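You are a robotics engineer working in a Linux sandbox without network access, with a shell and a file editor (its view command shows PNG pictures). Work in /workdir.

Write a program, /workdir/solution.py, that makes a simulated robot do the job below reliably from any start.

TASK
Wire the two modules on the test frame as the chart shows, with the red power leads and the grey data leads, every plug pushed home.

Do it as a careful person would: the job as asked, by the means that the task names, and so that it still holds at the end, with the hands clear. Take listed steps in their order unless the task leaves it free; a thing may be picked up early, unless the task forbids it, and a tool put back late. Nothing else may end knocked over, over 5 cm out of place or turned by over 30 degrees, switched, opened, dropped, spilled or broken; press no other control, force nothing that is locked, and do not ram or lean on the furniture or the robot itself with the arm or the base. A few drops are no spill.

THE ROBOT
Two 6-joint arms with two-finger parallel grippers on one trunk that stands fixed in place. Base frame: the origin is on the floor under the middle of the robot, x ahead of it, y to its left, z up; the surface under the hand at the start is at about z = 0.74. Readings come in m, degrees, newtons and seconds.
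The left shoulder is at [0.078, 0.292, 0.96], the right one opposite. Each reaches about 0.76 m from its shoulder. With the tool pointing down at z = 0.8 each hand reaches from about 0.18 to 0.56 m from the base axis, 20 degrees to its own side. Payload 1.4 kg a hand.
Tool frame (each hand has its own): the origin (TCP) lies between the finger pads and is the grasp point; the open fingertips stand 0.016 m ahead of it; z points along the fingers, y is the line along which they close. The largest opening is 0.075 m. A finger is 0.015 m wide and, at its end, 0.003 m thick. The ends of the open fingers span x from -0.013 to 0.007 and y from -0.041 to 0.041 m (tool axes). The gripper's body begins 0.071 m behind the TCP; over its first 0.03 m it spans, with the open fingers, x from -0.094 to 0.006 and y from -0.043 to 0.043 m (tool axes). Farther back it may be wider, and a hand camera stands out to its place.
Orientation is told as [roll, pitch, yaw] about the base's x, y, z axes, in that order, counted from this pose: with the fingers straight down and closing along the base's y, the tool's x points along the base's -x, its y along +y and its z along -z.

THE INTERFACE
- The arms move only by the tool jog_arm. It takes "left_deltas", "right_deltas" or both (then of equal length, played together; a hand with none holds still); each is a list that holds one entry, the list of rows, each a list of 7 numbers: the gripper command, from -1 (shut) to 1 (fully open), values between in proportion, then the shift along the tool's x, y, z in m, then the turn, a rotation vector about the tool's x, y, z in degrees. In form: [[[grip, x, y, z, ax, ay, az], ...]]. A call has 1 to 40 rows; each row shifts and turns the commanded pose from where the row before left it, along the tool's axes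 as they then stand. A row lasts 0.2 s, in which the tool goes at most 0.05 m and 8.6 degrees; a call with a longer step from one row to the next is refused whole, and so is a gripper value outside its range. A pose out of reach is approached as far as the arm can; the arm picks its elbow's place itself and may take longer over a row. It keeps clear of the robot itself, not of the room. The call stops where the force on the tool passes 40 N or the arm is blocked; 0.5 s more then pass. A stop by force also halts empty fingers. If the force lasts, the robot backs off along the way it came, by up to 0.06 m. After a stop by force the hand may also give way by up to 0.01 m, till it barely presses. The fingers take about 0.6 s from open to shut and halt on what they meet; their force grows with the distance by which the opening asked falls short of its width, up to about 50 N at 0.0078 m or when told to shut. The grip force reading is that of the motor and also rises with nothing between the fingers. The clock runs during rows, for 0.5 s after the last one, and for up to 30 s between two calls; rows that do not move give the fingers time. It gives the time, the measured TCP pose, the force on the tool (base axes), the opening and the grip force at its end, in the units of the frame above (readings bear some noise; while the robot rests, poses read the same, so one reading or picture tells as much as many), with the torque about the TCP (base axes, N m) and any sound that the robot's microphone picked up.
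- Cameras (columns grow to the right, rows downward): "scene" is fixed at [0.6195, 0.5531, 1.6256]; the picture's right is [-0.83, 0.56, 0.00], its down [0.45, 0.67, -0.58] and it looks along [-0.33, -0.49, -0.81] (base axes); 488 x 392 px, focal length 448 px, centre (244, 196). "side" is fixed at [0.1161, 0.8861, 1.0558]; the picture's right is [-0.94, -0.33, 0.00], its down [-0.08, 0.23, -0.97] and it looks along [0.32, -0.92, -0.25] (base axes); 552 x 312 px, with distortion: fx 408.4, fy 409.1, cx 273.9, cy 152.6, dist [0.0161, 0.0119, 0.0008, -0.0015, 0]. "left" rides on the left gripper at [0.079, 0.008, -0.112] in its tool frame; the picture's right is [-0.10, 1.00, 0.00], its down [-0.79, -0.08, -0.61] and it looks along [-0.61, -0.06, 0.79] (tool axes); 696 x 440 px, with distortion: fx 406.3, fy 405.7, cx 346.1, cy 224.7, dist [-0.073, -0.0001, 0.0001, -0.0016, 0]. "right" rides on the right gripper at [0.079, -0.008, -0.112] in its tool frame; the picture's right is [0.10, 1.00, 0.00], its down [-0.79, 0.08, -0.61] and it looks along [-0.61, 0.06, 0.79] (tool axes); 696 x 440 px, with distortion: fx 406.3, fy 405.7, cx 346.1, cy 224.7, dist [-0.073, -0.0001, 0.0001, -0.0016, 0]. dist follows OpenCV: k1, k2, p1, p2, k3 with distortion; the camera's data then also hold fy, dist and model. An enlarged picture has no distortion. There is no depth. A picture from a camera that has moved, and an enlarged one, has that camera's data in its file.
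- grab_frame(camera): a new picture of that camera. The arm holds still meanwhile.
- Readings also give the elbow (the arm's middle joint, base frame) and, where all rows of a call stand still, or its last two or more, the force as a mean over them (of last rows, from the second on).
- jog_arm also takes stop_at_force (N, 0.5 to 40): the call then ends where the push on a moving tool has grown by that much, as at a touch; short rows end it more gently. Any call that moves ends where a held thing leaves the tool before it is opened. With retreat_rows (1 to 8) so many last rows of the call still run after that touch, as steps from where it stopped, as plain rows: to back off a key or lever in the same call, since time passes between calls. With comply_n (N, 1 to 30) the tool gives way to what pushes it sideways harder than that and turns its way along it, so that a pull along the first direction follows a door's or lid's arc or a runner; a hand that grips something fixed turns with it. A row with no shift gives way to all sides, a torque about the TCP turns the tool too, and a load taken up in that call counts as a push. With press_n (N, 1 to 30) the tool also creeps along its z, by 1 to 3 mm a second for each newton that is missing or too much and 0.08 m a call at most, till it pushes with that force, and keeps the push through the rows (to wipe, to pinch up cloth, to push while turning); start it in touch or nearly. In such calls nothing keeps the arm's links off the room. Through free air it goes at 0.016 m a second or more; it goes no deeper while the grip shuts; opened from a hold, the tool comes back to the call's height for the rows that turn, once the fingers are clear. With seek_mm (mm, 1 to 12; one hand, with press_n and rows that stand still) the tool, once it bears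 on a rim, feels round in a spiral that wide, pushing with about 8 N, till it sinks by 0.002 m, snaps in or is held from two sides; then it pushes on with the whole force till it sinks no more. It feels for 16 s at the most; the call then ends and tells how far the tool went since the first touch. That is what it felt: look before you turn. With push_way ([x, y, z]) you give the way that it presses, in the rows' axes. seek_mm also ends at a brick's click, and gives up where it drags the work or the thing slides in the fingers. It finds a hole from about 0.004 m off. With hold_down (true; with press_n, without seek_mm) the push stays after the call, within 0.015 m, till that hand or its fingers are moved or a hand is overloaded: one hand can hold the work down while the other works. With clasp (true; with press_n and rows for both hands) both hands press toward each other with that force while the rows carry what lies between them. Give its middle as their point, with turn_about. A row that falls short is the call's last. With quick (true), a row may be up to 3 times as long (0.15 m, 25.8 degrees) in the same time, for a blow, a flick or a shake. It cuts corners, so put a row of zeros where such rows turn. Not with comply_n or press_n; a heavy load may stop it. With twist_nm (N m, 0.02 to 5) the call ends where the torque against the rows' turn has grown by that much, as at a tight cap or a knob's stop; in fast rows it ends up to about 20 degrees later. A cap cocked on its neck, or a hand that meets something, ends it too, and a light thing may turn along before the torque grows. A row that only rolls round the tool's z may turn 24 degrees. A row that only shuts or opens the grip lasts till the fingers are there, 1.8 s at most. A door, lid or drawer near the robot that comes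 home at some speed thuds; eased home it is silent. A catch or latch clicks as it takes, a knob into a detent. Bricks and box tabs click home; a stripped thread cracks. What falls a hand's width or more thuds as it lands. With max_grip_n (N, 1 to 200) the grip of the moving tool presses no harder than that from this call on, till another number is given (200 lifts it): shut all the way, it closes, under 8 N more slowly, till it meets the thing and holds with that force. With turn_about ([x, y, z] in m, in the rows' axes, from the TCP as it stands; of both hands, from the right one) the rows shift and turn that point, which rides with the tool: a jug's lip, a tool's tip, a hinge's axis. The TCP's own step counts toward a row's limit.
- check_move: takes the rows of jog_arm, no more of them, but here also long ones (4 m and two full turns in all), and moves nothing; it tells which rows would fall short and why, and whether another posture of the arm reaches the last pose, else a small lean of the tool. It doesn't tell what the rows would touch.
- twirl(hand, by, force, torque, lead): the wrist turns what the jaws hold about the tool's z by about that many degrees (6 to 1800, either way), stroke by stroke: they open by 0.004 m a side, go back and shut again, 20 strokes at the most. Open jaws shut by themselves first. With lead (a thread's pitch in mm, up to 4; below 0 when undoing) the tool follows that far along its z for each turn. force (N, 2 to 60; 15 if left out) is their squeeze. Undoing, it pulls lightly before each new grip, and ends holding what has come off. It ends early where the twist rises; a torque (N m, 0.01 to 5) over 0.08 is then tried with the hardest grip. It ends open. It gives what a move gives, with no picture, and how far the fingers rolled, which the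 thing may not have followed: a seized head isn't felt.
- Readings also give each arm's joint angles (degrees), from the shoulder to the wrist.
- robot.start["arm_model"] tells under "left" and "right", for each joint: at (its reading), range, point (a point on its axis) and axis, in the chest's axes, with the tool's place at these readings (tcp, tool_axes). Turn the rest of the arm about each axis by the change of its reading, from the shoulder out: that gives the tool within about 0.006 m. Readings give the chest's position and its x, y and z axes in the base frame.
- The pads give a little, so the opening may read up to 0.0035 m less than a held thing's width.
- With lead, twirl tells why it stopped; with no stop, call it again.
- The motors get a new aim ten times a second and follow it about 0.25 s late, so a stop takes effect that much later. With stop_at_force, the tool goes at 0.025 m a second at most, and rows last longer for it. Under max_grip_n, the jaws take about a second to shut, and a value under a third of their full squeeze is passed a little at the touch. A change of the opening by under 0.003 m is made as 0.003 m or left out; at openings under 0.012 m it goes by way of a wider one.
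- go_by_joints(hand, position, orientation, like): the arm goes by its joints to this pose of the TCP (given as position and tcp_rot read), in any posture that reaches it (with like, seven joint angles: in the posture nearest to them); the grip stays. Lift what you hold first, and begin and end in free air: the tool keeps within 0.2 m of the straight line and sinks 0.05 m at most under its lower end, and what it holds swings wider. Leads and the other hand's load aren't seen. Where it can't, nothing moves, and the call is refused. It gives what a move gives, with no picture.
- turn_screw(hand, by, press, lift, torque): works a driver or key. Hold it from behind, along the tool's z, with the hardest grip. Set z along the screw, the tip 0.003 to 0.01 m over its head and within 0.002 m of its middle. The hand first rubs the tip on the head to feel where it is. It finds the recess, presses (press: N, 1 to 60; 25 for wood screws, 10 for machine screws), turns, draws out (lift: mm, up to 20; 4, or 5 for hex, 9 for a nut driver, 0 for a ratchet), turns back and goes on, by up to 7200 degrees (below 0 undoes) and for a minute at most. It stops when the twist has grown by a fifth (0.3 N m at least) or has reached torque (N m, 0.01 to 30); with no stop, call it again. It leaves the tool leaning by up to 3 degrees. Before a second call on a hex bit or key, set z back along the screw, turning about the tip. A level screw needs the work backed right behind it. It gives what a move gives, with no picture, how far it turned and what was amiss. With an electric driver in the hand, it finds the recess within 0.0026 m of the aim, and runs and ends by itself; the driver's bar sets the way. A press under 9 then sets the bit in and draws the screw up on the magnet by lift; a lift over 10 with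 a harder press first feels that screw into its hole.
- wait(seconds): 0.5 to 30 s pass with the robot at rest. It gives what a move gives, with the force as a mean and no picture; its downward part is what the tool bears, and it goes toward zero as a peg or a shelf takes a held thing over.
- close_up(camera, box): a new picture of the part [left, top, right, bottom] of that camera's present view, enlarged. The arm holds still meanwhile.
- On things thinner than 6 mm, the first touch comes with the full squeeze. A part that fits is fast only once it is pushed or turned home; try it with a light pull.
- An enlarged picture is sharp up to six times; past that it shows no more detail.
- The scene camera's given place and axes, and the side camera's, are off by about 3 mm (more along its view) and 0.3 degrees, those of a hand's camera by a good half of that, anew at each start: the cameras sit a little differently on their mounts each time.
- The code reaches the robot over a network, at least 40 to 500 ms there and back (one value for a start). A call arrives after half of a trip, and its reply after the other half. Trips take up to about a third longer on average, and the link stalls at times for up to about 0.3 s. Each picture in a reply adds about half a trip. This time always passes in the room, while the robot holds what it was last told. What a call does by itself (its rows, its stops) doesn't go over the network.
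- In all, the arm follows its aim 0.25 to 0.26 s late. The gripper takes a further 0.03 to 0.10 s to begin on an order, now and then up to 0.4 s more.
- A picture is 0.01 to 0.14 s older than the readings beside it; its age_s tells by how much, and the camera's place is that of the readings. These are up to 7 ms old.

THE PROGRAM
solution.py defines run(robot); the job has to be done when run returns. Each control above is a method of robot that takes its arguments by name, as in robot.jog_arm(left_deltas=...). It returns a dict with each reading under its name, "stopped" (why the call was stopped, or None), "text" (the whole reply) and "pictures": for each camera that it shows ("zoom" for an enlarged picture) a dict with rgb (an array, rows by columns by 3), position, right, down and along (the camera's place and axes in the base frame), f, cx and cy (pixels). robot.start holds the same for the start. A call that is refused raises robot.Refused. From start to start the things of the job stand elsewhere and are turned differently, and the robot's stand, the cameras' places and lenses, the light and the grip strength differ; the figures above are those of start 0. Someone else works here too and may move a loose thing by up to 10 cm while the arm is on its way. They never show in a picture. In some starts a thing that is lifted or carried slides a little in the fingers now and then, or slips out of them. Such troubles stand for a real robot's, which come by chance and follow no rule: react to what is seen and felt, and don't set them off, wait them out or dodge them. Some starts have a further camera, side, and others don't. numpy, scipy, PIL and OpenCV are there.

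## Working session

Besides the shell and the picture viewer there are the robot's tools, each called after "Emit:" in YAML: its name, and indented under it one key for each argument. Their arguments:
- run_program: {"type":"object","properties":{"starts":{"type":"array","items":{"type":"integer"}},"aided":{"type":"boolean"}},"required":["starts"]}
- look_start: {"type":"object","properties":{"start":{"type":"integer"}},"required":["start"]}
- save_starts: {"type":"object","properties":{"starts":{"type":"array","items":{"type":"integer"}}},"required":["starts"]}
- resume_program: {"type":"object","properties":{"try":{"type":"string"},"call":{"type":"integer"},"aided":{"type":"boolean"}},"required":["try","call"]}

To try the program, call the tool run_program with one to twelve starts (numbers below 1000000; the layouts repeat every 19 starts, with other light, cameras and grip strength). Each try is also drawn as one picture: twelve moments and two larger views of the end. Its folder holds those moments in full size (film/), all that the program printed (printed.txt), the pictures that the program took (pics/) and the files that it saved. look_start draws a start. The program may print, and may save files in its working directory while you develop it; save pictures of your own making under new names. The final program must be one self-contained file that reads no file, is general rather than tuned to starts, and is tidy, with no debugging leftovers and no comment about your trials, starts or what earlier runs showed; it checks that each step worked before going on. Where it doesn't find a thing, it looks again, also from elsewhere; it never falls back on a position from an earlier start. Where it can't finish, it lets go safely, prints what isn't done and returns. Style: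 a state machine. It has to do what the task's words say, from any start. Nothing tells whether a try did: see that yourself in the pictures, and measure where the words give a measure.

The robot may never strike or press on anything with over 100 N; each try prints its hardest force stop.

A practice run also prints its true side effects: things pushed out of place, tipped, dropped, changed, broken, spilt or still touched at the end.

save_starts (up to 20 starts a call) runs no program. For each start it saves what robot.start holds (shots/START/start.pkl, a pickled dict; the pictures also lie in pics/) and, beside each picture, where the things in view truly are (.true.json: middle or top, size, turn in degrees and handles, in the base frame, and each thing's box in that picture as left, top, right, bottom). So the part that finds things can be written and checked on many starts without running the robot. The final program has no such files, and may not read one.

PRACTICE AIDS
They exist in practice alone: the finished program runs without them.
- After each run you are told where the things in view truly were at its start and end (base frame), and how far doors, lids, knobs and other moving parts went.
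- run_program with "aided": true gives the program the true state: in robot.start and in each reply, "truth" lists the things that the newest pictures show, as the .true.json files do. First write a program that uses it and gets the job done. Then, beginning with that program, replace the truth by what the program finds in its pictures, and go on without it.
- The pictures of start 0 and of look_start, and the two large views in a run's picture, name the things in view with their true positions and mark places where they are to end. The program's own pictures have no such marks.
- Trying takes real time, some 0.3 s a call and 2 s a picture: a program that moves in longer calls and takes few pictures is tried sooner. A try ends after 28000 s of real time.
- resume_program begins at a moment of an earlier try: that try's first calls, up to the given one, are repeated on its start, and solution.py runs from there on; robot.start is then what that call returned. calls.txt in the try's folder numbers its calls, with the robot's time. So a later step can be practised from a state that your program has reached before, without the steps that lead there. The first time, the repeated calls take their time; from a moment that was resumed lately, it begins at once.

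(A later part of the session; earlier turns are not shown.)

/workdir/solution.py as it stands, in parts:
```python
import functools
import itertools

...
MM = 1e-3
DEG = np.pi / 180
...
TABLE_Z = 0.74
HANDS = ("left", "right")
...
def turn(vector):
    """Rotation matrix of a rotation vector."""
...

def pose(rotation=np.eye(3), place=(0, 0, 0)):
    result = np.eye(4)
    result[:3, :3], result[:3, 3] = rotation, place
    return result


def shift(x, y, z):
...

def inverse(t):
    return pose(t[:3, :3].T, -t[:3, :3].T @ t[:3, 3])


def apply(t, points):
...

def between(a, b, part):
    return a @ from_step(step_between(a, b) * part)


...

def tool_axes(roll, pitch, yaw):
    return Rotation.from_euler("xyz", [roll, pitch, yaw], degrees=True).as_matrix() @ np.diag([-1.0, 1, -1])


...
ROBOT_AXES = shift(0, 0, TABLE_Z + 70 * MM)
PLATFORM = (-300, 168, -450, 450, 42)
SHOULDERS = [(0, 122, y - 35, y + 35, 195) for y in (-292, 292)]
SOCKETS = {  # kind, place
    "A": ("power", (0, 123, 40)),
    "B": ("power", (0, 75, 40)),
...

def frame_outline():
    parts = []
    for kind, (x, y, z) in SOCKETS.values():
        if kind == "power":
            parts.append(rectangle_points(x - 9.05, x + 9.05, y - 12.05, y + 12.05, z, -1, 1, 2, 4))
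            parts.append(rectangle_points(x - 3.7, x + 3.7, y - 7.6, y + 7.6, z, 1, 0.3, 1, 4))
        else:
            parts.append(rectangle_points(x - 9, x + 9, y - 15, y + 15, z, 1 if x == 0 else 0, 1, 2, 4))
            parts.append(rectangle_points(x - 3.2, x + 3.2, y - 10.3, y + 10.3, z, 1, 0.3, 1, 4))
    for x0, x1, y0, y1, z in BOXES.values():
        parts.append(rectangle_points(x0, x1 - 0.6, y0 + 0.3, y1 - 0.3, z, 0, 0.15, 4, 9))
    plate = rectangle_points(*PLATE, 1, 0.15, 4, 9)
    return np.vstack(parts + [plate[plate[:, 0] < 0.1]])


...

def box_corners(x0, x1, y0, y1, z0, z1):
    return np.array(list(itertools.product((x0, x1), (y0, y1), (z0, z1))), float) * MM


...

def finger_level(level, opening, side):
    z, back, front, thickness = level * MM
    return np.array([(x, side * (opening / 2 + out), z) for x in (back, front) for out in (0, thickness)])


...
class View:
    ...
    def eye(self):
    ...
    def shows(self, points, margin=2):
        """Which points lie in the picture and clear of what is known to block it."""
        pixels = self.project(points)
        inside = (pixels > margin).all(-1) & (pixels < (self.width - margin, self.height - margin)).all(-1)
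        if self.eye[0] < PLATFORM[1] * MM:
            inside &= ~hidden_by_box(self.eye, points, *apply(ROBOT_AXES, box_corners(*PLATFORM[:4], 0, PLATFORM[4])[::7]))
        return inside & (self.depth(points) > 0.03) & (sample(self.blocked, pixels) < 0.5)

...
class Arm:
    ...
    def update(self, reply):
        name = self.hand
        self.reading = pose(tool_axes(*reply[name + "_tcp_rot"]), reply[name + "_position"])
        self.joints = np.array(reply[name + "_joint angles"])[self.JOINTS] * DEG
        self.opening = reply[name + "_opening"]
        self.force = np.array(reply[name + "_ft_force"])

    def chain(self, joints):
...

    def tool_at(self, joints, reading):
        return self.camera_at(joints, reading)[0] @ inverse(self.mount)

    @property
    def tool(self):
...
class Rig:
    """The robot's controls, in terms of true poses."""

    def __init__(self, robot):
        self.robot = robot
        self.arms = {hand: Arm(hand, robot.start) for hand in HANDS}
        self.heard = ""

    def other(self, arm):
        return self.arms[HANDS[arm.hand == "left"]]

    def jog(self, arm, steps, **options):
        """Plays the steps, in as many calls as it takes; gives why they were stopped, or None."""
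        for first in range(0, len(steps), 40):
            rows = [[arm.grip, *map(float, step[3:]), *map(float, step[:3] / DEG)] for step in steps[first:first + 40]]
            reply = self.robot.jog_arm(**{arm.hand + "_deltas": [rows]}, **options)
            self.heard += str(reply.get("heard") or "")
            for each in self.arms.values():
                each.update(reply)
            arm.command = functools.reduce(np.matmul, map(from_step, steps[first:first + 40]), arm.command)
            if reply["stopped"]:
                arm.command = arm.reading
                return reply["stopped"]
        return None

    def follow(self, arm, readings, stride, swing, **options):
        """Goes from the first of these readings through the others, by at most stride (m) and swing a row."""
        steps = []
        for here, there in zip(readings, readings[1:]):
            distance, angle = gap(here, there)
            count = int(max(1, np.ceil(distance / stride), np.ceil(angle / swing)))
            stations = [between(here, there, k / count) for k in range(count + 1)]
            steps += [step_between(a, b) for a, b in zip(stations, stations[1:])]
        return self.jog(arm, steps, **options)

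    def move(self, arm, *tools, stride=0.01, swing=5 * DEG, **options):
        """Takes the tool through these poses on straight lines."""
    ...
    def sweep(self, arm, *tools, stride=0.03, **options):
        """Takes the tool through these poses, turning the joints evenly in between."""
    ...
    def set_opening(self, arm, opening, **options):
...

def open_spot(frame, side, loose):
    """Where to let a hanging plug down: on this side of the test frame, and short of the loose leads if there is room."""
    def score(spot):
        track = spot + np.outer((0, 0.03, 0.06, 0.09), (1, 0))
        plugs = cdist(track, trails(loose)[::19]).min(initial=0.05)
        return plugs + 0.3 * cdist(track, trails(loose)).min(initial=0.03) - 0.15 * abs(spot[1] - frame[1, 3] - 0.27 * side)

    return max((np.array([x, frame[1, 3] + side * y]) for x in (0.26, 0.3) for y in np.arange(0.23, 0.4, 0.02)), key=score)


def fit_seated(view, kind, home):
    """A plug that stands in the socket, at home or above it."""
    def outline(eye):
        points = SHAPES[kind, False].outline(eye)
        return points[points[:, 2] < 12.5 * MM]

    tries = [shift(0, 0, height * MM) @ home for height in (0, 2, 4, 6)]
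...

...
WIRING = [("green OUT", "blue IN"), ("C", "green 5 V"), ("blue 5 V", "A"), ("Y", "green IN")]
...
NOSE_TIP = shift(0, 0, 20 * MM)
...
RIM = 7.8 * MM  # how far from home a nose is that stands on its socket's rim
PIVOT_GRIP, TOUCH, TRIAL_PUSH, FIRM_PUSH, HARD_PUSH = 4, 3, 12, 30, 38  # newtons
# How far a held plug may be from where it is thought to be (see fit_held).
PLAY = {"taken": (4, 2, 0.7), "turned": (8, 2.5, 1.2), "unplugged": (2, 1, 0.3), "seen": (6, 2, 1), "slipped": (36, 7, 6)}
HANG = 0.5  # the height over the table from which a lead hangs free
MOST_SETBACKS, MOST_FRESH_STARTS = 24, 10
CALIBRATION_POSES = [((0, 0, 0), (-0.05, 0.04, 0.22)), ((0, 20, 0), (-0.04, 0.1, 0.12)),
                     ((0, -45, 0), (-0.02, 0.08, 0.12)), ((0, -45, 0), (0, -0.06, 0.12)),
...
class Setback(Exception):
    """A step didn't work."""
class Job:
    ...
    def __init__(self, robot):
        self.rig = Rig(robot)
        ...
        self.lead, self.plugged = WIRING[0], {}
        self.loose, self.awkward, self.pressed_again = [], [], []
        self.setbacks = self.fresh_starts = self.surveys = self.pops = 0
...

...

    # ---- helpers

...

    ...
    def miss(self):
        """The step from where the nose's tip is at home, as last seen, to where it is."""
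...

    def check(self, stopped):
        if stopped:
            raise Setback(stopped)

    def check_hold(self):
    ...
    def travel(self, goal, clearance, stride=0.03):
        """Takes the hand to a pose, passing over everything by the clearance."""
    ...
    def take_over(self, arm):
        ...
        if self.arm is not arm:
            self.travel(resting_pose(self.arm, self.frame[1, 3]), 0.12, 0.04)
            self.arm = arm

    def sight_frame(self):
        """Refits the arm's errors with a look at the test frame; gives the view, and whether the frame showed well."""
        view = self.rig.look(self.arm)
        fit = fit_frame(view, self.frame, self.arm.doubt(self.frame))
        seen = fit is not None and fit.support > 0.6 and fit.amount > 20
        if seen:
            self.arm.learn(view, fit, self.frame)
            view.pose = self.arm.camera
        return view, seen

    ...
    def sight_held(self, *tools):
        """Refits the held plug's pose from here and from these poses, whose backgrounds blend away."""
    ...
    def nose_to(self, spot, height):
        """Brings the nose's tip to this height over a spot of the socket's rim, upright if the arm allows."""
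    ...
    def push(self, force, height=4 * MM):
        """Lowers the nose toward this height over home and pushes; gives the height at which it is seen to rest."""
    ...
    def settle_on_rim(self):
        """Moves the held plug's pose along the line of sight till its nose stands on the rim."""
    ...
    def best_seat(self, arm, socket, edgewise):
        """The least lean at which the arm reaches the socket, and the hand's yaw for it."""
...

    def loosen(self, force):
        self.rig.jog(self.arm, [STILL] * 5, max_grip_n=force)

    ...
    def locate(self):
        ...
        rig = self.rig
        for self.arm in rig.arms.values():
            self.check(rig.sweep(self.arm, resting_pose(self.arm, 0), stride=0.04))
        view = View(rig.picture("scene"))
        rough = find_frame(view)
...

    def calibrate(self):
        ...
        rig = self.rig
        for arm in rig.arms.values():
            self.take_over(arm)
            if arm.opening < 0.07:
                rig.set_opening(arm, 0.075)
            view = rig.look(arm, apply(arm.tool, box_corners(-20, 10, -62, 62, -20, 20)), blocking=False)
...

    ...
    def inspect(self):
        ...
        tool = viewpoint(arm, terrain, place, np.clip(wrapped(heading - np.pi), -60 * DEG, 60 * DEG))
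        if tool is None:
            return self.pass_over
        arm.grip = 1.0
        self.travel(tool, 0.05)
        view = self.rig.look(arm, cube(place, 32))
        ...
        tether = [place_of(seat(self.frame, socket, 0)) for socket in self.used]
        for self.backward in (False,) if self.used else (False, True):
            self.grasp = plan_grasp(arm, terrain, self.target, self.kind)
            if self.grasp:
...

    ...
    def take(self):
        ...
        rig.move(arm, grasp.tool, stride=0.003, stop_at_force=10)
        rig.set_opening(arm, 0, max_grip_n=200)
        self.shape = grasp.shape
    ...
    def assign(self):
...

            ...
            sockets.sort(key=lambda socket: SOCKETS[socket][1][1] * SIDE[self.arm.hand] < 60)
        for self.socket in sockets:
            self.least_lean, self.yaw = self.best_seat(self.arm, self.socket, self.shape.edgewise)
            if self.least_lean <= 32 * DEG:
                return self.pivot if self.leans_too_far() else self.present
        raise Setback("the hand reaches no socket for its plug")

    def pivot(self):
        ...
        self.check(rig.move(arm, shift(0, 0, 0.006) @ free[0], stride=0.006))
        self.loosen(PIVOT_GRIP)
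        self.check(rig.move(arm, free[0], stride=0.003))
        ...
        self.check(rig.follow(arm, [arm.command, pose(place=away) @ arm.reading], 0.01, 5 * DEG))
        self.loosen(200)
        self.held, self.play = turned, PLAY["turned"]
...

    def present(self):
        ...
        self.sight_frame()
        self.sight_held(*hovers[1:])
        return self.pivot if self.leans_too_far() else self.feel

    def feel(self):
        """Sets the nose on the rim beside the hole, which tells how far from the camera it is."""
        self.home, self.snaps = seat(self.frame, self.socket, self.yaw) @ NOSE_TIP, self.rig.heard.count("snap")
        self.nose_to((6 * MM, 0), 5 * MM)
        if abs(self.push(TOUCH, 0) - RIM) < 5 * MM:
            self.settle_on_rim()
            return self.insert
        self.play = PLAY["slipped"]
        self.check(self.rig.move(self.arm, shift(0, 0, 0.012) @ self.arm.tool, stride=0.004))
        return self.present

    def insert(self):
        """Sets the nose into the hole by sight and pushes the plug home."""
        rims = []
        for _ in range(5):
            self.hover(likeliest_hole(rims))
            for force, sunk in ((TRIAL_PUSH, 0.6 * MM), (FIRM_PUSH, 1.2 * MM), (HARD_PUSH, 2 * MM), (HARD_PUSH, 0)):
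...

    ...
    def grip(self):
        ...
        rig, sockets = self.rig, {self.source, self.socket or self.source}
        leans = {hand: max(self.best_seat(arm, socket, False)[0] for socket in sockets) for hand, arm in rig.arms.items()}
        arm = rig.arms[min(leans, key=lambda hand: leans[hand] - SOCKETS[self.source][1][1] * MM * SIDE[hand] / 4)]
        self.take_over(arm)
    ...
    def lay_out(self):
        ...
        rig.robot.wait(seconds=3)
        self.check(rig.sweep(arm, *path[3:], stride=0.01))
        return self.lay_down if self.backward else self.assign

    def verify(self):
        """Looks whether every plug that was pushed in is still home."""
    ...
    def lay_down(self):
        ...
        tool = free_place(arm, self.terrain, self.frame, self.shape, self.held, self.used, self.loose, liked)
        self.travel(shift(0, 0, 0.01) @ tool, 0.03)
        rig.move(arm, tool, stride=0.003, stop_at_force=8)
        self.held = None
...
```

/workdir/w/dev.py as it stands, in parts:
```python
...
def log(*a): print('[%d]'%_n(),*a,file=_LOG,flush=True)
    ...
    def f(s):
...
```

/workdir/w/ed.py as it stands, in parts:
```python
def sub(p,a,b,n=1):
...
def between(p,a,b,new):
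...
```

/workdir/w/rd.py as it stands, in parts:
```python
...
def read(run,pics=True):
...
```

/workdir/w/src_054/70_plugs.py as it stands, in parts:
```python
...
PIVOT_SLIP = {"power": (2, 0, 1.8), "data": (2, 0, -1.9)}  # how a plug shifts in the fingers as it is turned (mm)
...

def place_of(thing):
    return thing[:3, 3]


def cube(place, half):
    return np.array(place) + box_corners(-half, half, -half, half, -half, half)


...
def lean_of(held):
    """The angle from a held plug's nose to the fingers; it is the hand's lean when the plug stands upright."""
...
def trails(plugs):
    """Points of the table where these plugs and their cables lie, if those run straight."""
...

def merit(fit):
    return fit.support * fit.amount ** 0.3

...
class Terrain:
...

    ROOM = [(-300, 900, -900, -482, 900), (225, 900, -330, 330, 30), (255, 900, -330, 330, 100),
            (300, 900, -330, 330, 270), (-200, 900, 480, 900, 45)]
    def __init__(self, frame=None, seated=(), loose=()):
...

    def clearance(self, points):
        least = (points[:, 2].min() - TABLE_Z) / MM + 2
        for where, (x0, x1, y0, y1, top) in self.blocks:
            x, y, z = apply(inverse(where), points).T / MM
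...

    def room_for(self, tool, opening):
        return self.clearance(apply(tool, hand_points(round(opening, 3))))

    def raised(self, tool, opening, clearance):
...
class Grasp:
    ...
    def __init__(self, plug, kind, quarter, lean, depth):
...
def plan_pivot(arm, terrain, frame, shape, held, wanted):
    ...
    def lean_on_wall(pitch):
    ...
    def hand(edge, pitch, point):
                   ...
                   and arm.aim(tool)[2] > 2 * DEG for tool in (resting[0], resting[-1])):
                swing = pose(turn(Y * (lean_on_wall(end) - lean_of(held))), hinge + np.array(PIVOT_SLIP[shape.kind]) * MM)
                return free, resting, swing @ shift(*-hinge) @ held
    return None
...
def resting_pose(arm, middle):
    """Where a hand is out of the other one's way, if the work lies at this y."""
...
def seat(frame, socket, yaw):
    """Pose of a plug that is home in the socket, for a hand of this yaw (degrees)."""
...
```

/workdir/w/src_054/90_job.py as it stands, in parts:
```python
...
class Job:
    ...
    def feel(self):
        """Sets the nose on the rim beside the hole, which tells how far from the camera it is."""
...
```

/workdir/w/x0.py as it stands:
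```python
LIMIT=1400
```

```bash
cd /workdir; cat > w/t80.py <<'EOF'
import re,glob,sys,numpy as np,cv2
pad=np.float32([(5,16),(-6,16),(-16.8,5),(-16.8,0),(5,0)])
def overlap(l,x,z):
    l=np.radians(l);d=np.array([np.sin(l),np.cos(l)]);n=np.array([np.cos(l),-np.sin(l)])
    q=np.float32([np.array([x,z])+a*12*d+b*6.5*n for a,b in((1,1),(1,-1),(-1,-1),(-1,1))])
    return cv2.intersectConvexConvex(pad,q)[0]
rows=[]
for d in sorted(glob.glob('runs/04[6-9]_*')+glob.glob('runs/05*')):
    try: s=open(d+'/sum.txt').read()
    except: continue
    for m in re.finditer(r'pr(\d+) H(-?\d+)\((-?\d+),(-?\d+)\) (f.*?)(OK|pr\d|!!|$)',s):
        l,x,z=map(int,m.group(2,3,4))
        rows.append((overlap(l,x,z),d[5:],m.group(1),l,x,z,m.group(6),m.group(5).count('t')))
rows.sort()
for r in rows[:28]: print('%.0f'%r[0],*r[1:])
a=np.array([r[0] for r in rows]);ok=np.array([r[6]=='OK' for r in rows])
for lo,hi in((0,40),(40,60),(60,80),(80,100),(100,130),(130,400)): k=(a>=lo)&(a<hi);print(lo,hi,k.sum(),ok[k].sum())
# lateral miss after feel
L=[]
for d in sorted(glob.glob('runs/05*')):
    try: s=open(d+'/log.txt').read()
    except: continue
    for m in re.finditer(r'\[(\d+)\] feel.*?miss \[(.*?)\].*?\] (release|present|recover)',s,re.S):
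        v=list(map(float,m.group(2).split()));L.append((v[3],v[4],v[5],m.group(3),d[5:],m.group(1)))
L.sort();print(len(L));print(*L[:14],sep='\n');print(*L[-8:],sep='\n');print(np.percentile([l[0] for l in L],[5,25,50,75,95]))
EOF
python3 w/t80.py
```

```text
0 054_start76 274 31 -11 24 pr2 1
16 054_start77 410 29 2 26 OK 1
20 051_start66 280 34 -9 21 pr2 0
25 054_start77 284 22 -10 21 OK 1
27 051_start66 956 40 0 24 pr9 0
28 051_start58 299 24 1 25 OK 3
29 054_start76 596 37 0 24 OK 1
30 051_start66 480 23 -6 23 OK 1
32 052_start60 118 32 -4 23 OK 1
32 051_start62 292 31 -4 23 OK 1
38 048_start18 160 23 -4 23 OK 1
38 052_start68 448 17 -5 23 OK 1
38 052_start73 217 17 -5 23 OK 1
39 051_start72 300 41 2 23 OK 1
39 048_start18 76 26 -3 23 OK 1
41 052_start66 431 19 -4 23 OK 1
41 051_start66 932 37 1 23 pr9 0
41 054_start78 194 18 -4 23 OK 1
43 051_start69 414 16 -4 23 OK 1
45 054_start76 806 32 -7 20 OK 1
46 051_start69 477 12 -4 23 OK 1
46 051_start71 230 11 -4 23 OK 1
46 054_start89 308 26 -6 21 OK 1
46 052_start58 697 16 -3 23 OK 1
48 051_start64 214 17 -5 22 OK 2
49 048_start9 104 22 -4 22 OK 1
50 054_start76 530 16 -12 17 OK 1
50 048_start9 167 26 -3 22 OK 1
0 40 15 12
40 60 35 31
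60 80 67 63
80 100 68 66
100 130 42 42
130 400 90 83
288
(-8.3, 0.9, -8.2, 'present', '054_start76', '238')
(-8.0, -0.9, -7.8, 'present', '054_start76', '281')
(-4.8, 1.6, -8.8, 'present', '051_start66', '230')
(-4.4, 0.2, -7.5, 'present', '054_start77', '758')
(-0.5, -2.9, -39.6, 'present', '051_start66', '963')
(-0.0, -4.7, -30.6, 'present', '051_start66', '951')
(0.0, 1.6, -7.2, 'release', '054_start82', '868')
(0.1, -2.6, -33.4, 'present', '051_start66', '287')
(0.3, -0.6, -20.6, 'present', '054_start76', '357')
(0.8, -2.9, -25.8, 'present', '051_start66', '939')
(1.0, -0.6, -8.7, 'release', '051_start72', '609')
(1.5, 1.4, -8.2, 'release', '054_start78', '300')
(2.0, -2.9, -21.5, 'present', '051_start66', '299')
(2.2, 0.1, -19.9, 'present', '054_start76', '379')
(7.8, -1.9, -8.1, 'release', '054_start93', '565')
(7.9, 0.5, -8.4, 'release', '051_start70', '328')
(8.0, 0.1, -8.1, 'release', '051_start67', '697')
(8.0, 1.3, -8.0, 'release', '052_start68', '509')
(8.2, -0.4, -7.8, 'release', '052_start66', '498')
(8.4, 0.4, -7.3, 'release', '054_start76', '167')
(8.4, 0.9, -7.7, 'release', '052_start58', '704')
(8.6, 0.6, -7.9, 'release', '051_start69', '216')
[2.335 5.275 6.15  6.8   7.5  ]
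```

```bash
cd /workdir; grep -l "left the tool" runs/0[3-5]*/log.txt | wc -l; grep "left the tool" runs/0[3-5]*/log.txt | grep jog | cut -c1-150; ls -d runs/0[4-5]* | wc -l; grep -h "SETBACK" runs/05*/log.txt | sed 's/^\[[0-9]*\] //' | cut -c1-70 | sort | uniq -c | sort -rn; cat runs/054_start93/printed.txt | head; ls runs/054_start93 | grep -v "^v[0-9]\|^state"
```

```text
7
runs/030_start0/log.txt:[55]   jog {} [-2.1 -2.1  0.6] 12.0  stopped in row 3 (right hand): the held thing left the tool; the commanded pose is now th
runs/045_start11/log.txt:[405]   jog  [-1.9  0.2 -0.2] 0.0 thud stopped in row 6 (left hand): the held thing left the tool; the commanded pose is now 
runs/051_start67/log.txt:[234]   jog  [-0.9  0.6  0.5] 0.0  stopped in row 2 (left hand): the held thing left the tool; the commanded pose is now the 
runs/051_start67/log.txt:[528]   jog  [-0.7  0.4 -0.4] 0.0 thud stopped in row 12 (left hand): the held thing left the tool; the commanded pose is now
runs/051_start68/log.txt:[49]   jog  [ 1.9  1.  -0.2] 0.0  stopped in row 6 (right hand): the held thing left the tool; the commanded pose is now the 
runs/052_start58/log.txt:[479]   jog  [-0.2  0.  -1.3] 0.0  stopped in row 3 (right hand): the held thing left the tool; the commanded pose is now the
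runs/052_start73/log.txt:[392]   jog  [-2.   0.6 -0.8] 0.0  stopped in row 6 (left hand): the held thing left the tool; the commanded pose is now the 
runs/054_start76/log.txt:[290]   jog  [ 0.5 -0.8  1. ] 0.0  stopped in row 12 (left hand): the held thing left the tool; the commanded pose is now the
62
     40 SETBACK the plug isn't where it was seen
     17 SETBACK no loose power plug is to be seen
     15 SETBACK no clear grasp of the plug
      6 SETBACK the plug can't be turned in the hand
      5 SETBACK the plug isn't held by its faces
      3 SETBACK the plug doesn't go in
      3 SETBACK no view of the plug
      2 SETBACK the plug in the hand can't be made out
      1 SETBACK stopped in row 6 (right hand): the held thing left the tool; t
      1 SETBACK stopped in row 6 (left hand): the held thing left the tool; th
      1 SETBACK stopped in row 3 (right hand): the held thing left the tool; t
      1 SETBACK stopped in row 2 (left hand): the held thing left the tool; th
      1 SETBACK stopped in row 12 (left hand): the held thing left the tool; t
All leads are plugged in.
calls.txt
film
film.png
log.txt
pics
printed.txt
solution.py
spy.pkl
sum.txt
```

```bash
cd /workdir; cat w/ed.py; awk 'length>120{print FILENAME": "FNR": "length}' src/*.py; python3 - <<'EOF'
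import ast,re,collections
s=open('/workdir/w/lib.py').read()
t=ast.parse(s)
names=collections.Counter(re.findall(r'[A-Za-z_]\w*',s))
for n in ast.walk(t):
    if isinstance(n,(ast.FunctionDef,ast.ClassDef)) and names[n.name]<2: print('unused def',n.name)
    if isinstance(n,ast.Name) and isinstance(n.ctx,ast.Store) and names[n.id]<2: print('unused',n.id)
    if isinstance(n,ast.Attribute) and isinstance(n.ctx,ast.Store):
        loads=[m for m in ast.walk(t) if isinstance(m,ast.Attribute) and m.attr==n.attr and isinstance(m.ctx,ast.Load)]
        if not loads: print('attr never read',n.attr)
for f in ast.walk(t):
    if isinstance(f,ast.FunctionDef):
        st={n.id for n in ast.walk(f) if isinstance(n,ast.Name) and isinstance(n.ctx,ast.Store)}|{a.arg for a in f.args.args}
        ld={n.id for n in ast.walk(f) if isinstance(n,ast.Name) and isinstance(n.ctx,ast.Load)}
        if st-ld-{'_','self'}: print(f.name,'unused local',st-ld-{'_','self'})
        if not ast.get_docstring(f): print('nodoc',f.name,end='; ')
EOF
grep -n "\.covariance\|\.agrees\|\.points\b\|noise" src/*.py | cut -c1-140
```

```text
def sub(p,a,b,n=1):
    s=open(p).read();assert s.count(a)>=1,(p,a);assert n==0 or s.count(a)==n,(p,a,s.count(a));open(p,'w').write(s.replace(a,b))
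def between(p,a,b,new):
    s=open(p).read();i=s.index(a);j=s.index(b,i);open(p,'w').write(s[:i]+new+s[j:])
B,S,V,A,R,G,P,F,J=['/workdir/src/'+n+'.py' for n in '10_base 20_shapes 30_view 40_arm 50_rig 60_sight 70_plugs 80_find 90_job'.split()]
src/30_view.py: 56: 123
src/70_plugs.py: 244: 122
src/80_find.py: 90: 122
src/80_find.py: 94: 124
src/80_find.py: 96: 123
src/90_job.py: 13: 122
src/90_job.py: 534: 122
attr never read force
attr never read points
nodoc skew; nodoc pose; nodoc shift; nodoc inverse; nodoc apply; nodoc between; nodoc unit; nodoc tool_axes; nodoc rectangle_points; nodoc frame_outline; nodoc box_corners; nodoc finger_level; nodoc given_camera_pose; nodoc place_of; nodoc cube; nodoc wrapped; nodoc merit; nodoc run; nodoc __init__; nodoc __init__; nodoc eye; nodoc depth; nodoc project; nodoc rays; nodoc __init__; nodoc __init__; nodoc update; nodoc tool_at; nodoc tool; nodoc camera; nodoc __init__; nodoc other; nodoc set_opening; nodoc picture; nodoc outline; nodoc outline; nodoc __init__; nodoc clearance; nodoc room_for; nodoc __init__; nodoc cost; nodoc out; nodoc lean_on_wall; nodoc hand; nodoc paths; nodoc score; nodoc outline; nodoc __init__; nodoc run; nodoc open_leads; nodoc missing; nodoc kind; nodoc terrain; nodoc nose; nodoc snapped; nodoc check; nodoc check_hold; nodoc look_at_held; nodoc loosen; src/30_view.py:115:    def __init__(self, view, outline, start, covariance, reaches, expected=None, noise=1.0):
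src/30_view.py:135:                weights = found * points[:, 10] / (1 + (errors / width) ** 2) ** 2 / noise ** 2
src/30_view.py:142:            self.points, self.agrees = points, found & (np.abs(errors) < 1.3 * width)
src/30_view.py:143:            self.amount = (self.agrees * points[:, 10]).sum()
src/30_view.py:145:        self.covariance = np.linalg.inv(self.information + prior)
src/40_arm.py:32:        self.errors, self.covariance = np.zeros(24), np.diag(self.ERROR_SPREAD ** 2)
src/40_arm.py:79:        return jacobian @ self.covariance @ jacobian.T + 4 * own @ self.UNEXPLAINED @ own.T
src/40_arm.py:94:            self.covariance = np.linalg.inv(information)
src/40_arm.py:95:            self.errors = self.errors + self.covariance @ pull
```

```bash
cd /workdir; cat > w/e60.py <<'EOF'
import sys; sys.path.insert(0,'/workdir/w')
from ed import *
# ---- base
sub(B,'import functools\n','''"""Wires the test frame's two modules as the chart shows.

The scene camera finds the frame, and each arm learns the errors of its readings from pictures of it. Then,
plug by plug: a hand's camera finds the plug on the table; the hand takes it, turns it upright in the fingers
against the side of a box, sets its nose into the socket by sight and touch, and pushes till it snaps home.
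The state machine is the class Job, at the end.
"""
import functools
''')
sub(B,'def pose(rotation=np.eye(3), place=(0, 0, 0)):\n','def pose(rotation=np.eye(3), place=(0, 0, 0)):\n')
sub(B,'def between(a, b, part):\n','def between(a, b, part):\n    """The pose that lies this part of the way from a to b."""\n')
sub(B,'def tool_axes(roll, pitch, yaw):\n','def tool_axes(roll, pitch, yaw):\n    """The tool\'s axes for an orientation in degrees, as the readings give it."""\n')
sub(B,'def inverse(t):','def place_of(t):\n    return t[:3, 3]\n\n\ndef inverse(t):')
sub(P,'def place_of(thing):\n    return thing[:3, 3]\n\n\n','')
# ---- shapes
sub(S,'def frame_outline():\n','def frame_outline():\n    """Edge points of the sockets, the boxes and the plate."""\n')
sub(S,'def box_corners(x0, x1, y0, y1, z0, z1):\n','def box_corners(x0, x1, y0, y1, z0, z1):\n    """The corners, in m, of a box that is given in mm."""\n')
sub(S,'def finger_level(level, opening, side):\n','def finger_level(level, opening, side):\n    """The four corners of a finger\'s cross-section."""\n')
sub(S,'SHOULDERS = [(0, 122, y - 35, y + 35, 195) for y in (-292, 292)]\n','SHOULDERS = [(0, 122, y - 35, y + 35, 195) for y in (-292, 292)]\nPLATFORM_SPAN = apply(ROBOT_AXES, np.array([(*PLATFORM[0:4:2], 0), (*PLATFORM[1:4:2], PLATFORM[4])]) * MM)\n')
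# ---- view
sub(V,'*apply(ROBOT_AXES, box_corners(*PLATFORM[:4], 0, PLATFORM[4])[::7]))','*PLATFORM_SPAN)')
sub(V,'expected=None, noise=1.0):','expected=None):')
sub(V,' ** 2) ** 2 / noise ** 2',' ** 2) ** 2')
sub(V,'''            self.points, self.agrees = points, found & (np.abs(errors) < 1.3 * width)
            self.amount = (self.agrees * points[:, 10]).sum()
''','''            agrees = found & (np.abs(errors) < 1.3 * width)
            self.amount = (agrees * points[:, 10]).sum()
''')
sub(V,'        self.covariance = np.linalg.inv(self.information + prior)\n','')
# ---- arm
sub(A,'        self.force = np.array(reply[name + "_ft_force"])\n','')
sub(A,'    def tool_at(self, joints, reading):\n','    def tool_at(self, joints, reading):\n        """The tool\'s true pose at a reading."""\n')
# ---- plugs
sub(P,'def merit(fit):\n','''def barely_held(shape, held):
    """Whether a held plug has slid so far that its inmost corner is at the edge of the pads."""
    x, _, z = apply(held, shape.hinge) / MM
    return z > 14 or z - x > 18


def merit(fit):
''')
sub(P,'def cube(place, half):\n','def cube(place, half):\n    """The corners of a cube of this half size (mm) round a place."""\n')
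sub(P,'''                swing = pose(turn(Y * (lean_on_wall(end) - lean_of(held))), hinge + np.array(PIVOT_SLIP[shape.kind]) * MM)
''','''                slipped = hinge + np.array(PIVOT_SLIP[shape.kind]) * MM
                swing = pose(turn(Y * (lean_on_wall(end) - lean_of(held))), slipped)
''')
sub(P,'''    ROOM = [''','''    # The wall, the chart on its stand and the table's far side, in the test frame's axes.
    ROOM = [''')
sub(P,'    def clearance(self, points):\n','    def clearance(self, points):\n        """The least distance of these points from any block or the table."""\n')
sub(P,'    def room_for(self, tool, opening):\n','    def room_for(self, tool, opening):\n        """The hand\'s clearance at this pose."""\n')
# ---- find
between(F,'def open_spot','def fit_seated','''def open_spot(frame, side, loose):
    """Where to let a hanging plug down: on this side of the test frame, and clear of the loose leads if it can be."""
    def score(spot):
        track = spot + np.outer((0, 0.03, 0.06, 0.09), (1, 0))
        from_plugs = cdist(track, trails(loose)[::19]).min(initial=0.05)
        from_cables = cdist(track, trails(loose)).min(initial=0.03)
        return from_plugs + 0.3 * from_cables - 0.15 * abs(spot[1] - frame[1, 3] - 0.27 * side)

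    spots = [np.array([x, frame[1, 3] + side * y]) for x in (0.26, 0.3) for y in np.arange(0.23, 0.4, 0.02)]
    return max(spots, key=score)


''')
# ---- job
sub(J,'''PLAY = {"taken": (4, 2, 0.7), "turned": (8, 2.5, 1.2), "unplugged": (2, 1, 0.3), "seen": (6, 2, 1), "slipped": (36, 7, 6)}
''','''PLAY = {"taken": (4, 2, 0.7), "turned": (8, 2.5, 1.2), "unplugged": (2, 1, 0.3), "seen": (6, 2, 1),
        "slipped": (36, 7, 6)}
''')
sub(J,'''        leans = {hand: max(self.best_seat(arm, socket, False)[0] for socket in sockets) for hand, arm in rig.arms.items()}
''','''        leans = {hand: max(self.best_seat(rig.arms[hand], socket, False)[0] for socket in sockets) for hand in HANDS}
''')
between(J,'    def __init__(self, robot):\n        self.rig','    # ---- helpers','''    def __init__(self, robot):
        self.rig = Rig(robot)
        self.arm = self.rig.arms["left"]  # the one that is working
        self.frame = None  # the test frame's pose
        self.calibrated = self.verified = False
        self.lead, self.plugged = WIRING[0], {}  # the lead in work; the lead in each socket
        self.loose, self.picked = [], []  # poses of the other plugs on the table; of those picked so far
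        # The plug to be taken: its pose, where its lead crosses another one, and how to get at it.
        self.plug = self.tangle = self.grasp = self.sliding = None
        self.backward = False
        # The plug in the hand: its shape, its pose in the tool's axes, and how far off that may be.
        self.shape = self.held = self.play = self.in_socket = None
        # Its way: from which socket into which, the hand's yaw and least lean there, and the nose's pose at home.
        self.source = self.socket = self.yaw = self.least_lean = self.home = None
        self.slides = self.pivots = self.presented = self.surveys = self.setbacks = self.fresh_starts = 0
        self.snaps = self.pops = 0  # sounds that are accounted for
        self.pressed_again = []

    def run(self):
        state = self.locate
        while state:
            try:
                state = state()
            except (Setback, self.rig.robot.Refused, np.linalg.LinAlgError) as setback:
                print("Setback:", setback)
                self.setbacks += 1
                state = self.recover if self.setbacks <= MOST_SETBACKS + 3 else self.let_go
        for first, second in self.open_leads:
            print(f"Not done: the lead from {first} to {second}.")
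        if not self.open_leads:
            print("All leads are plugged in." if self.verified else "Not done: the last check of the plugs.")

''')
sub(J,'self.awkward','self.picked',0)
sub(J,'''        for self.arm in rig.arms.values():
            self.check(rig.sweep(self.arm, resting_pose(self.arm, 0), stride=0.04))
''','''        for arm in rig.arms.values():
            self.arm = arm
            self.check(rig.sweep(arm, resting_pose(arm, 0), stride=0.04))
''')
sub(J,'''        for self.backward in (False,) if self.used else (False, True):
''','''        for backward in (False,) if self.used else (False, True):
            self.backward = backward
''')
sub(J,'''        for self.socket in sockets:
            self.least_lean, self.yaw = self.best_seat(self.arm, self.socket, self.shape.edgewise)
            if self.least_lean <= 32 * DEG:
''','''        for socket in sockets:
            self.least_lean, self.yaw = self.best_seat(self.arm, socket, self.shape.edgewise)
            if self.least_lean <= 32 * DEG:
                self.socket = socket
''')
sub(J,'''        self.sight_held(*hovers[1:])
''','''        self.sight_held(*hovers[1:])
        if barely_held(self.shape, self.held):
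            raise Setback("the fingers hold too little of the plug")
''')
between(J,'    def feel(self):','    def insert','''    def feel(self):
        """Sets the nose on the rim beside the hole, which tells how far from the camera it is.

        A nose that skids has turned in the fingers. One that stays high may stand on its own lead's loose end.
        """
        self.home, self.snaps = seat(self.frame, self.socket, self.yaw) @ NOSE_TIP, self.rig.heard.count("snap")
        self.nose_to((6 * MM, 0), 5 * MM)
        over_rim = self.push(TOUCH, 0) - RIM
        if abs(over_rim) < 5 * MM and self.miss[3] > -2 * MM:
            self.settle_on_rim()
            return self.insert
        self.play = PLAY["slipped"]
        self.check(self.rig.move(self.arm, shift(0, 0, 0.012) @ self.arm.tool, stride=0.004))
        return self.lay_out if over_rim > 9 * MM and not self.used else self.present

''')
sub(J,'''        self.check(rig.sweep(arm, *path[3:], stride=0.01))
''','''        self.check(rig.sweep(arm, *path[3:], stride=0.01))
        self.check_hold()
        self.tangle = None
''')
sub(J,'''        self.travel(shift(0, 0, 0.01) @ tool, 0.03)
''','''        if tool is None:
            raise Setback("there is no room to lay the plug down")
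        self.travel(shift(0, 0, 0.01) @ tool, 0.03)
''')
sub(J,'''            self.travel(resting_pose(self.arm, self.frame[1, 3]), 0.12, 0.04)


def run''','''            self.travel(resting_pose(self.arm, self.frame[1, 3]), 0.12, 0.04)

    def let_go(self):
        """Gives up: lowers a held plug till it touches something, opens the fingers and lifts the hand."""
        rig, arm = self.rig, self.arm
        if self.held is not None:
            rig.move(arm, shift(0, 0, TABLE_Z + 0.03 - arm.tool[2, 3]) @ arm.tool, stride=0.005, stop_at_force=10)
        rig.set_opening(arm, arm.opening + 16 * MM)
        rig.move(arm, shift(0, 0, max(0.0, TABLE_Z + 0.2 - arm.tool[2, 3])) @ arm.tool, stop_at_force=20)


def run''')
sub(J,'    def check(self, stopped):\n','    def check(self, stopped):\n        """Raises a setback if a move was stopped."""\n')
sub(J,'    def loosen(self, force):\n','    def set_grip(self, force):\n        """Has the shut fingers press with this force."""\n')
sub(J,'self.loosen(200)','self.set_grip(FULL_GRIP)',0)
sub(J,'self.loosen(','self.set_grip(',0)
sub(J,'max_grip_n=200','max_grip_n=FULL_GRIP',0)
sub(J,'PIVOT_GRIP, TOUCH, TRIAL_PUSH, FIRM_PUSH, HARD_PUSH = 4, 3, 12, 30, 38  # newtons\n','PIVOT_GRIP, FULL_GRIP = 4, 200  # newtons\nTOUCH, TRIAL_PUSH, FIRM_PUSH, HARD_PUSH = 3, 12, 30, 38  # newtons\n')
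sub(J,'CALIBRATION_POSES = [','# For the left hand, in the test frame\'s axes: (orientation, place) and (pitch, place).\nCALIBRATION_POSES = [')
EOF
python3 w/e60.py; grep -n "ROOM" -A2 src/70_plugs.py | head; cat > w/b <<'EOF'
#!/bin/bash
# b [run call] : builds the development version, resumed from a saved state if given (run = '043')
cd /workdir; w/build.sh w/spy.py w/dev.py $EXTRA
sed -i 's/^            agrees = found & /            self.points = points; self.agrees = agrees = found \& /; s/^        self.opening = reply\[name + "_opening"\]/&; self.force = np.array(reply[name + "_ft_force"])/' solution.py
if [ -n "$1" ]; then echo "RESUME=('$1',$2)" >> solution.py; fi
EOF
w/build.sh; awk 'length>120{print FILENAME": "FNR": "length}' src/*.py; python3 -c "
import sys;sys.path.insert(0,'w');from lib import *;print(PLATFORM_SPAN, apply(ROBOT_AXES, box_corners(*PLATFORM[:4], 0, PLATFORM[4])[::7]))"
```

```text
105:    ROOM = [(-300, 900, -900, -482, 900), (225, 900, -330, 330, 30), (255, 900, -330, 330, 100),
106-            (300, 900, -330, 330, 270), (-200, 900, 480, 900, 45)]
107-
--
111:            self.blocks += [(frame, block) for block in (*BOXES.values(), PLATE, PANELS, *self.ROOM)]
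112-        for kind, (x, y, z) in map(SOCKETS.get, seated):
113-            self.blocks.append((frame, (x - 6.5, x + 6.5, y - BODY[kind][1], y + BODY[kind][1], z + 24)))
[[-0.3   -0.45   0.81 ]
 [ 0.168  0.45   0.852]] [[-0.3   -0.45   0.81 ]
 [ 0.168  0.45   0.852]]
```

Emit:
look_start:
  start: 731905

```text
clock: 0.0
left_position: [0.3211, 0.0957, 0.9532]
left_tcp_rot: [-0.1, -0.3, 0.0]
left_ft_force: [-0.2, 0.0, 0.7]
left_ft_torque: [0.0, -0.02, -0.01]
left_opening: 0.075
left_gripper_force: 0.1
left_joint angles: [33.9, 20.9, 0.0, 85.8, 73.0, 90.1, 33.8]
left_elbow: [0.1549, 0.2361, 1.2069]
right_position: [0.2848, -0.1737, 1.0236]
right_tcp_rot: [0.2, 0.1, 0.1]
right_ft_force: [-0.3, 0.1, -1.4]
right_ft_torque: [-0.01, -0.02, -0.03]
right_opening: 0.075
right_gripper_force: 0.0
right_joint angles: [25.1, 6.1, 0.0, 88.2, 85.7, 89.8, 24.9]
right_elbow: [0.1039, -0.28, 1.222]
chest position: [-0.0001, -0.0001, 0.9599]
chest axes: [[1.0, 0.0, 0.0], [0.0, 1.0, 0.0], [0.0, 0.0, 1.0]]
pictures: runs/055_start731905/pics/000_scene.png, runs/055_start731905/pics/000_right.png, runs/055_start731905/pics/000_left.png, runs/055_start731905/pics/000_side.png
```

```bash
cd /workdir; D=runs/055_start731905/pics; w/m 2 1.5 $D/000_scene.png $D/000_side.png
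```

```text
(no output)
```

View /workdir/w/a.png

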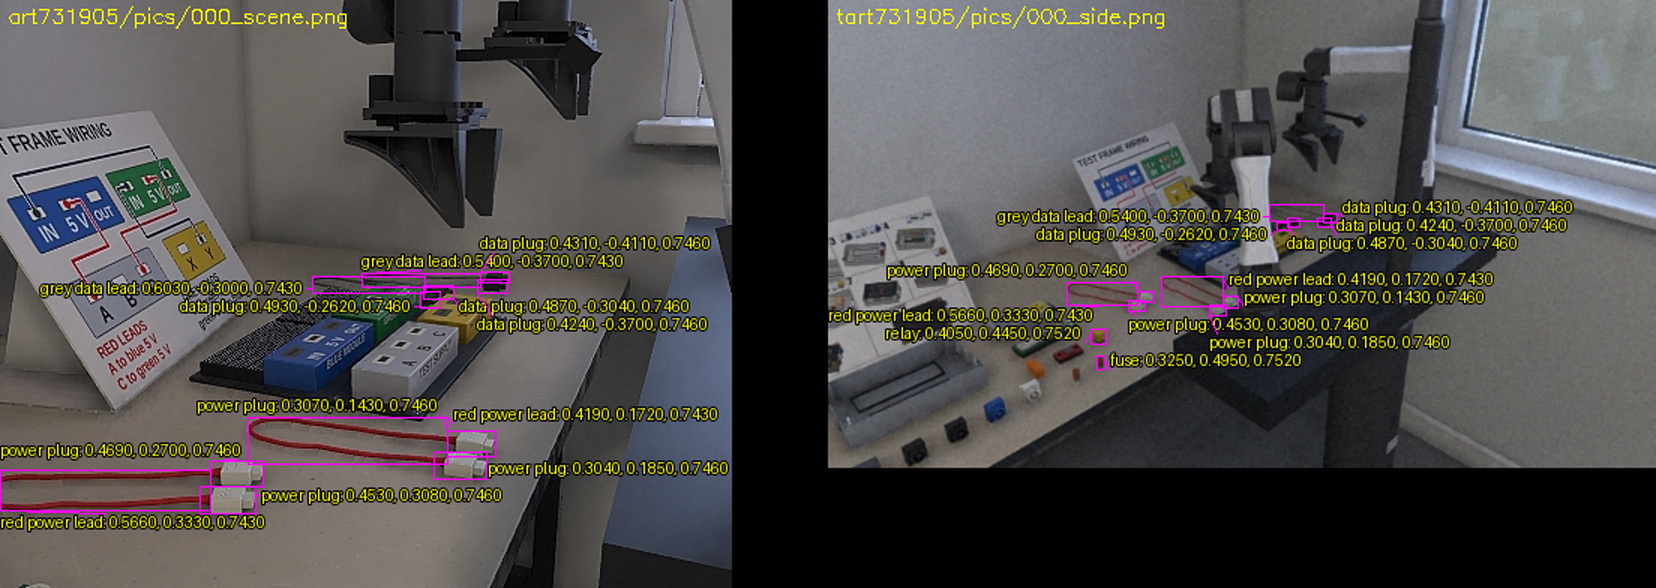

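```bash
cd /workdir; cp -r src w/src_056; EXTRA=w/x0.py w/b; python3 -c "
import random;random.seed(5);print([19*random.randint(100,52000)+k for k in (3,4,5,7,9,10,11,12,14,15,16,1)])"
```

```text
[777521, 319964, 925552, 448331, 861640, 923201, 813800, 661896, 38014, 581700, 968123, 312000]
```

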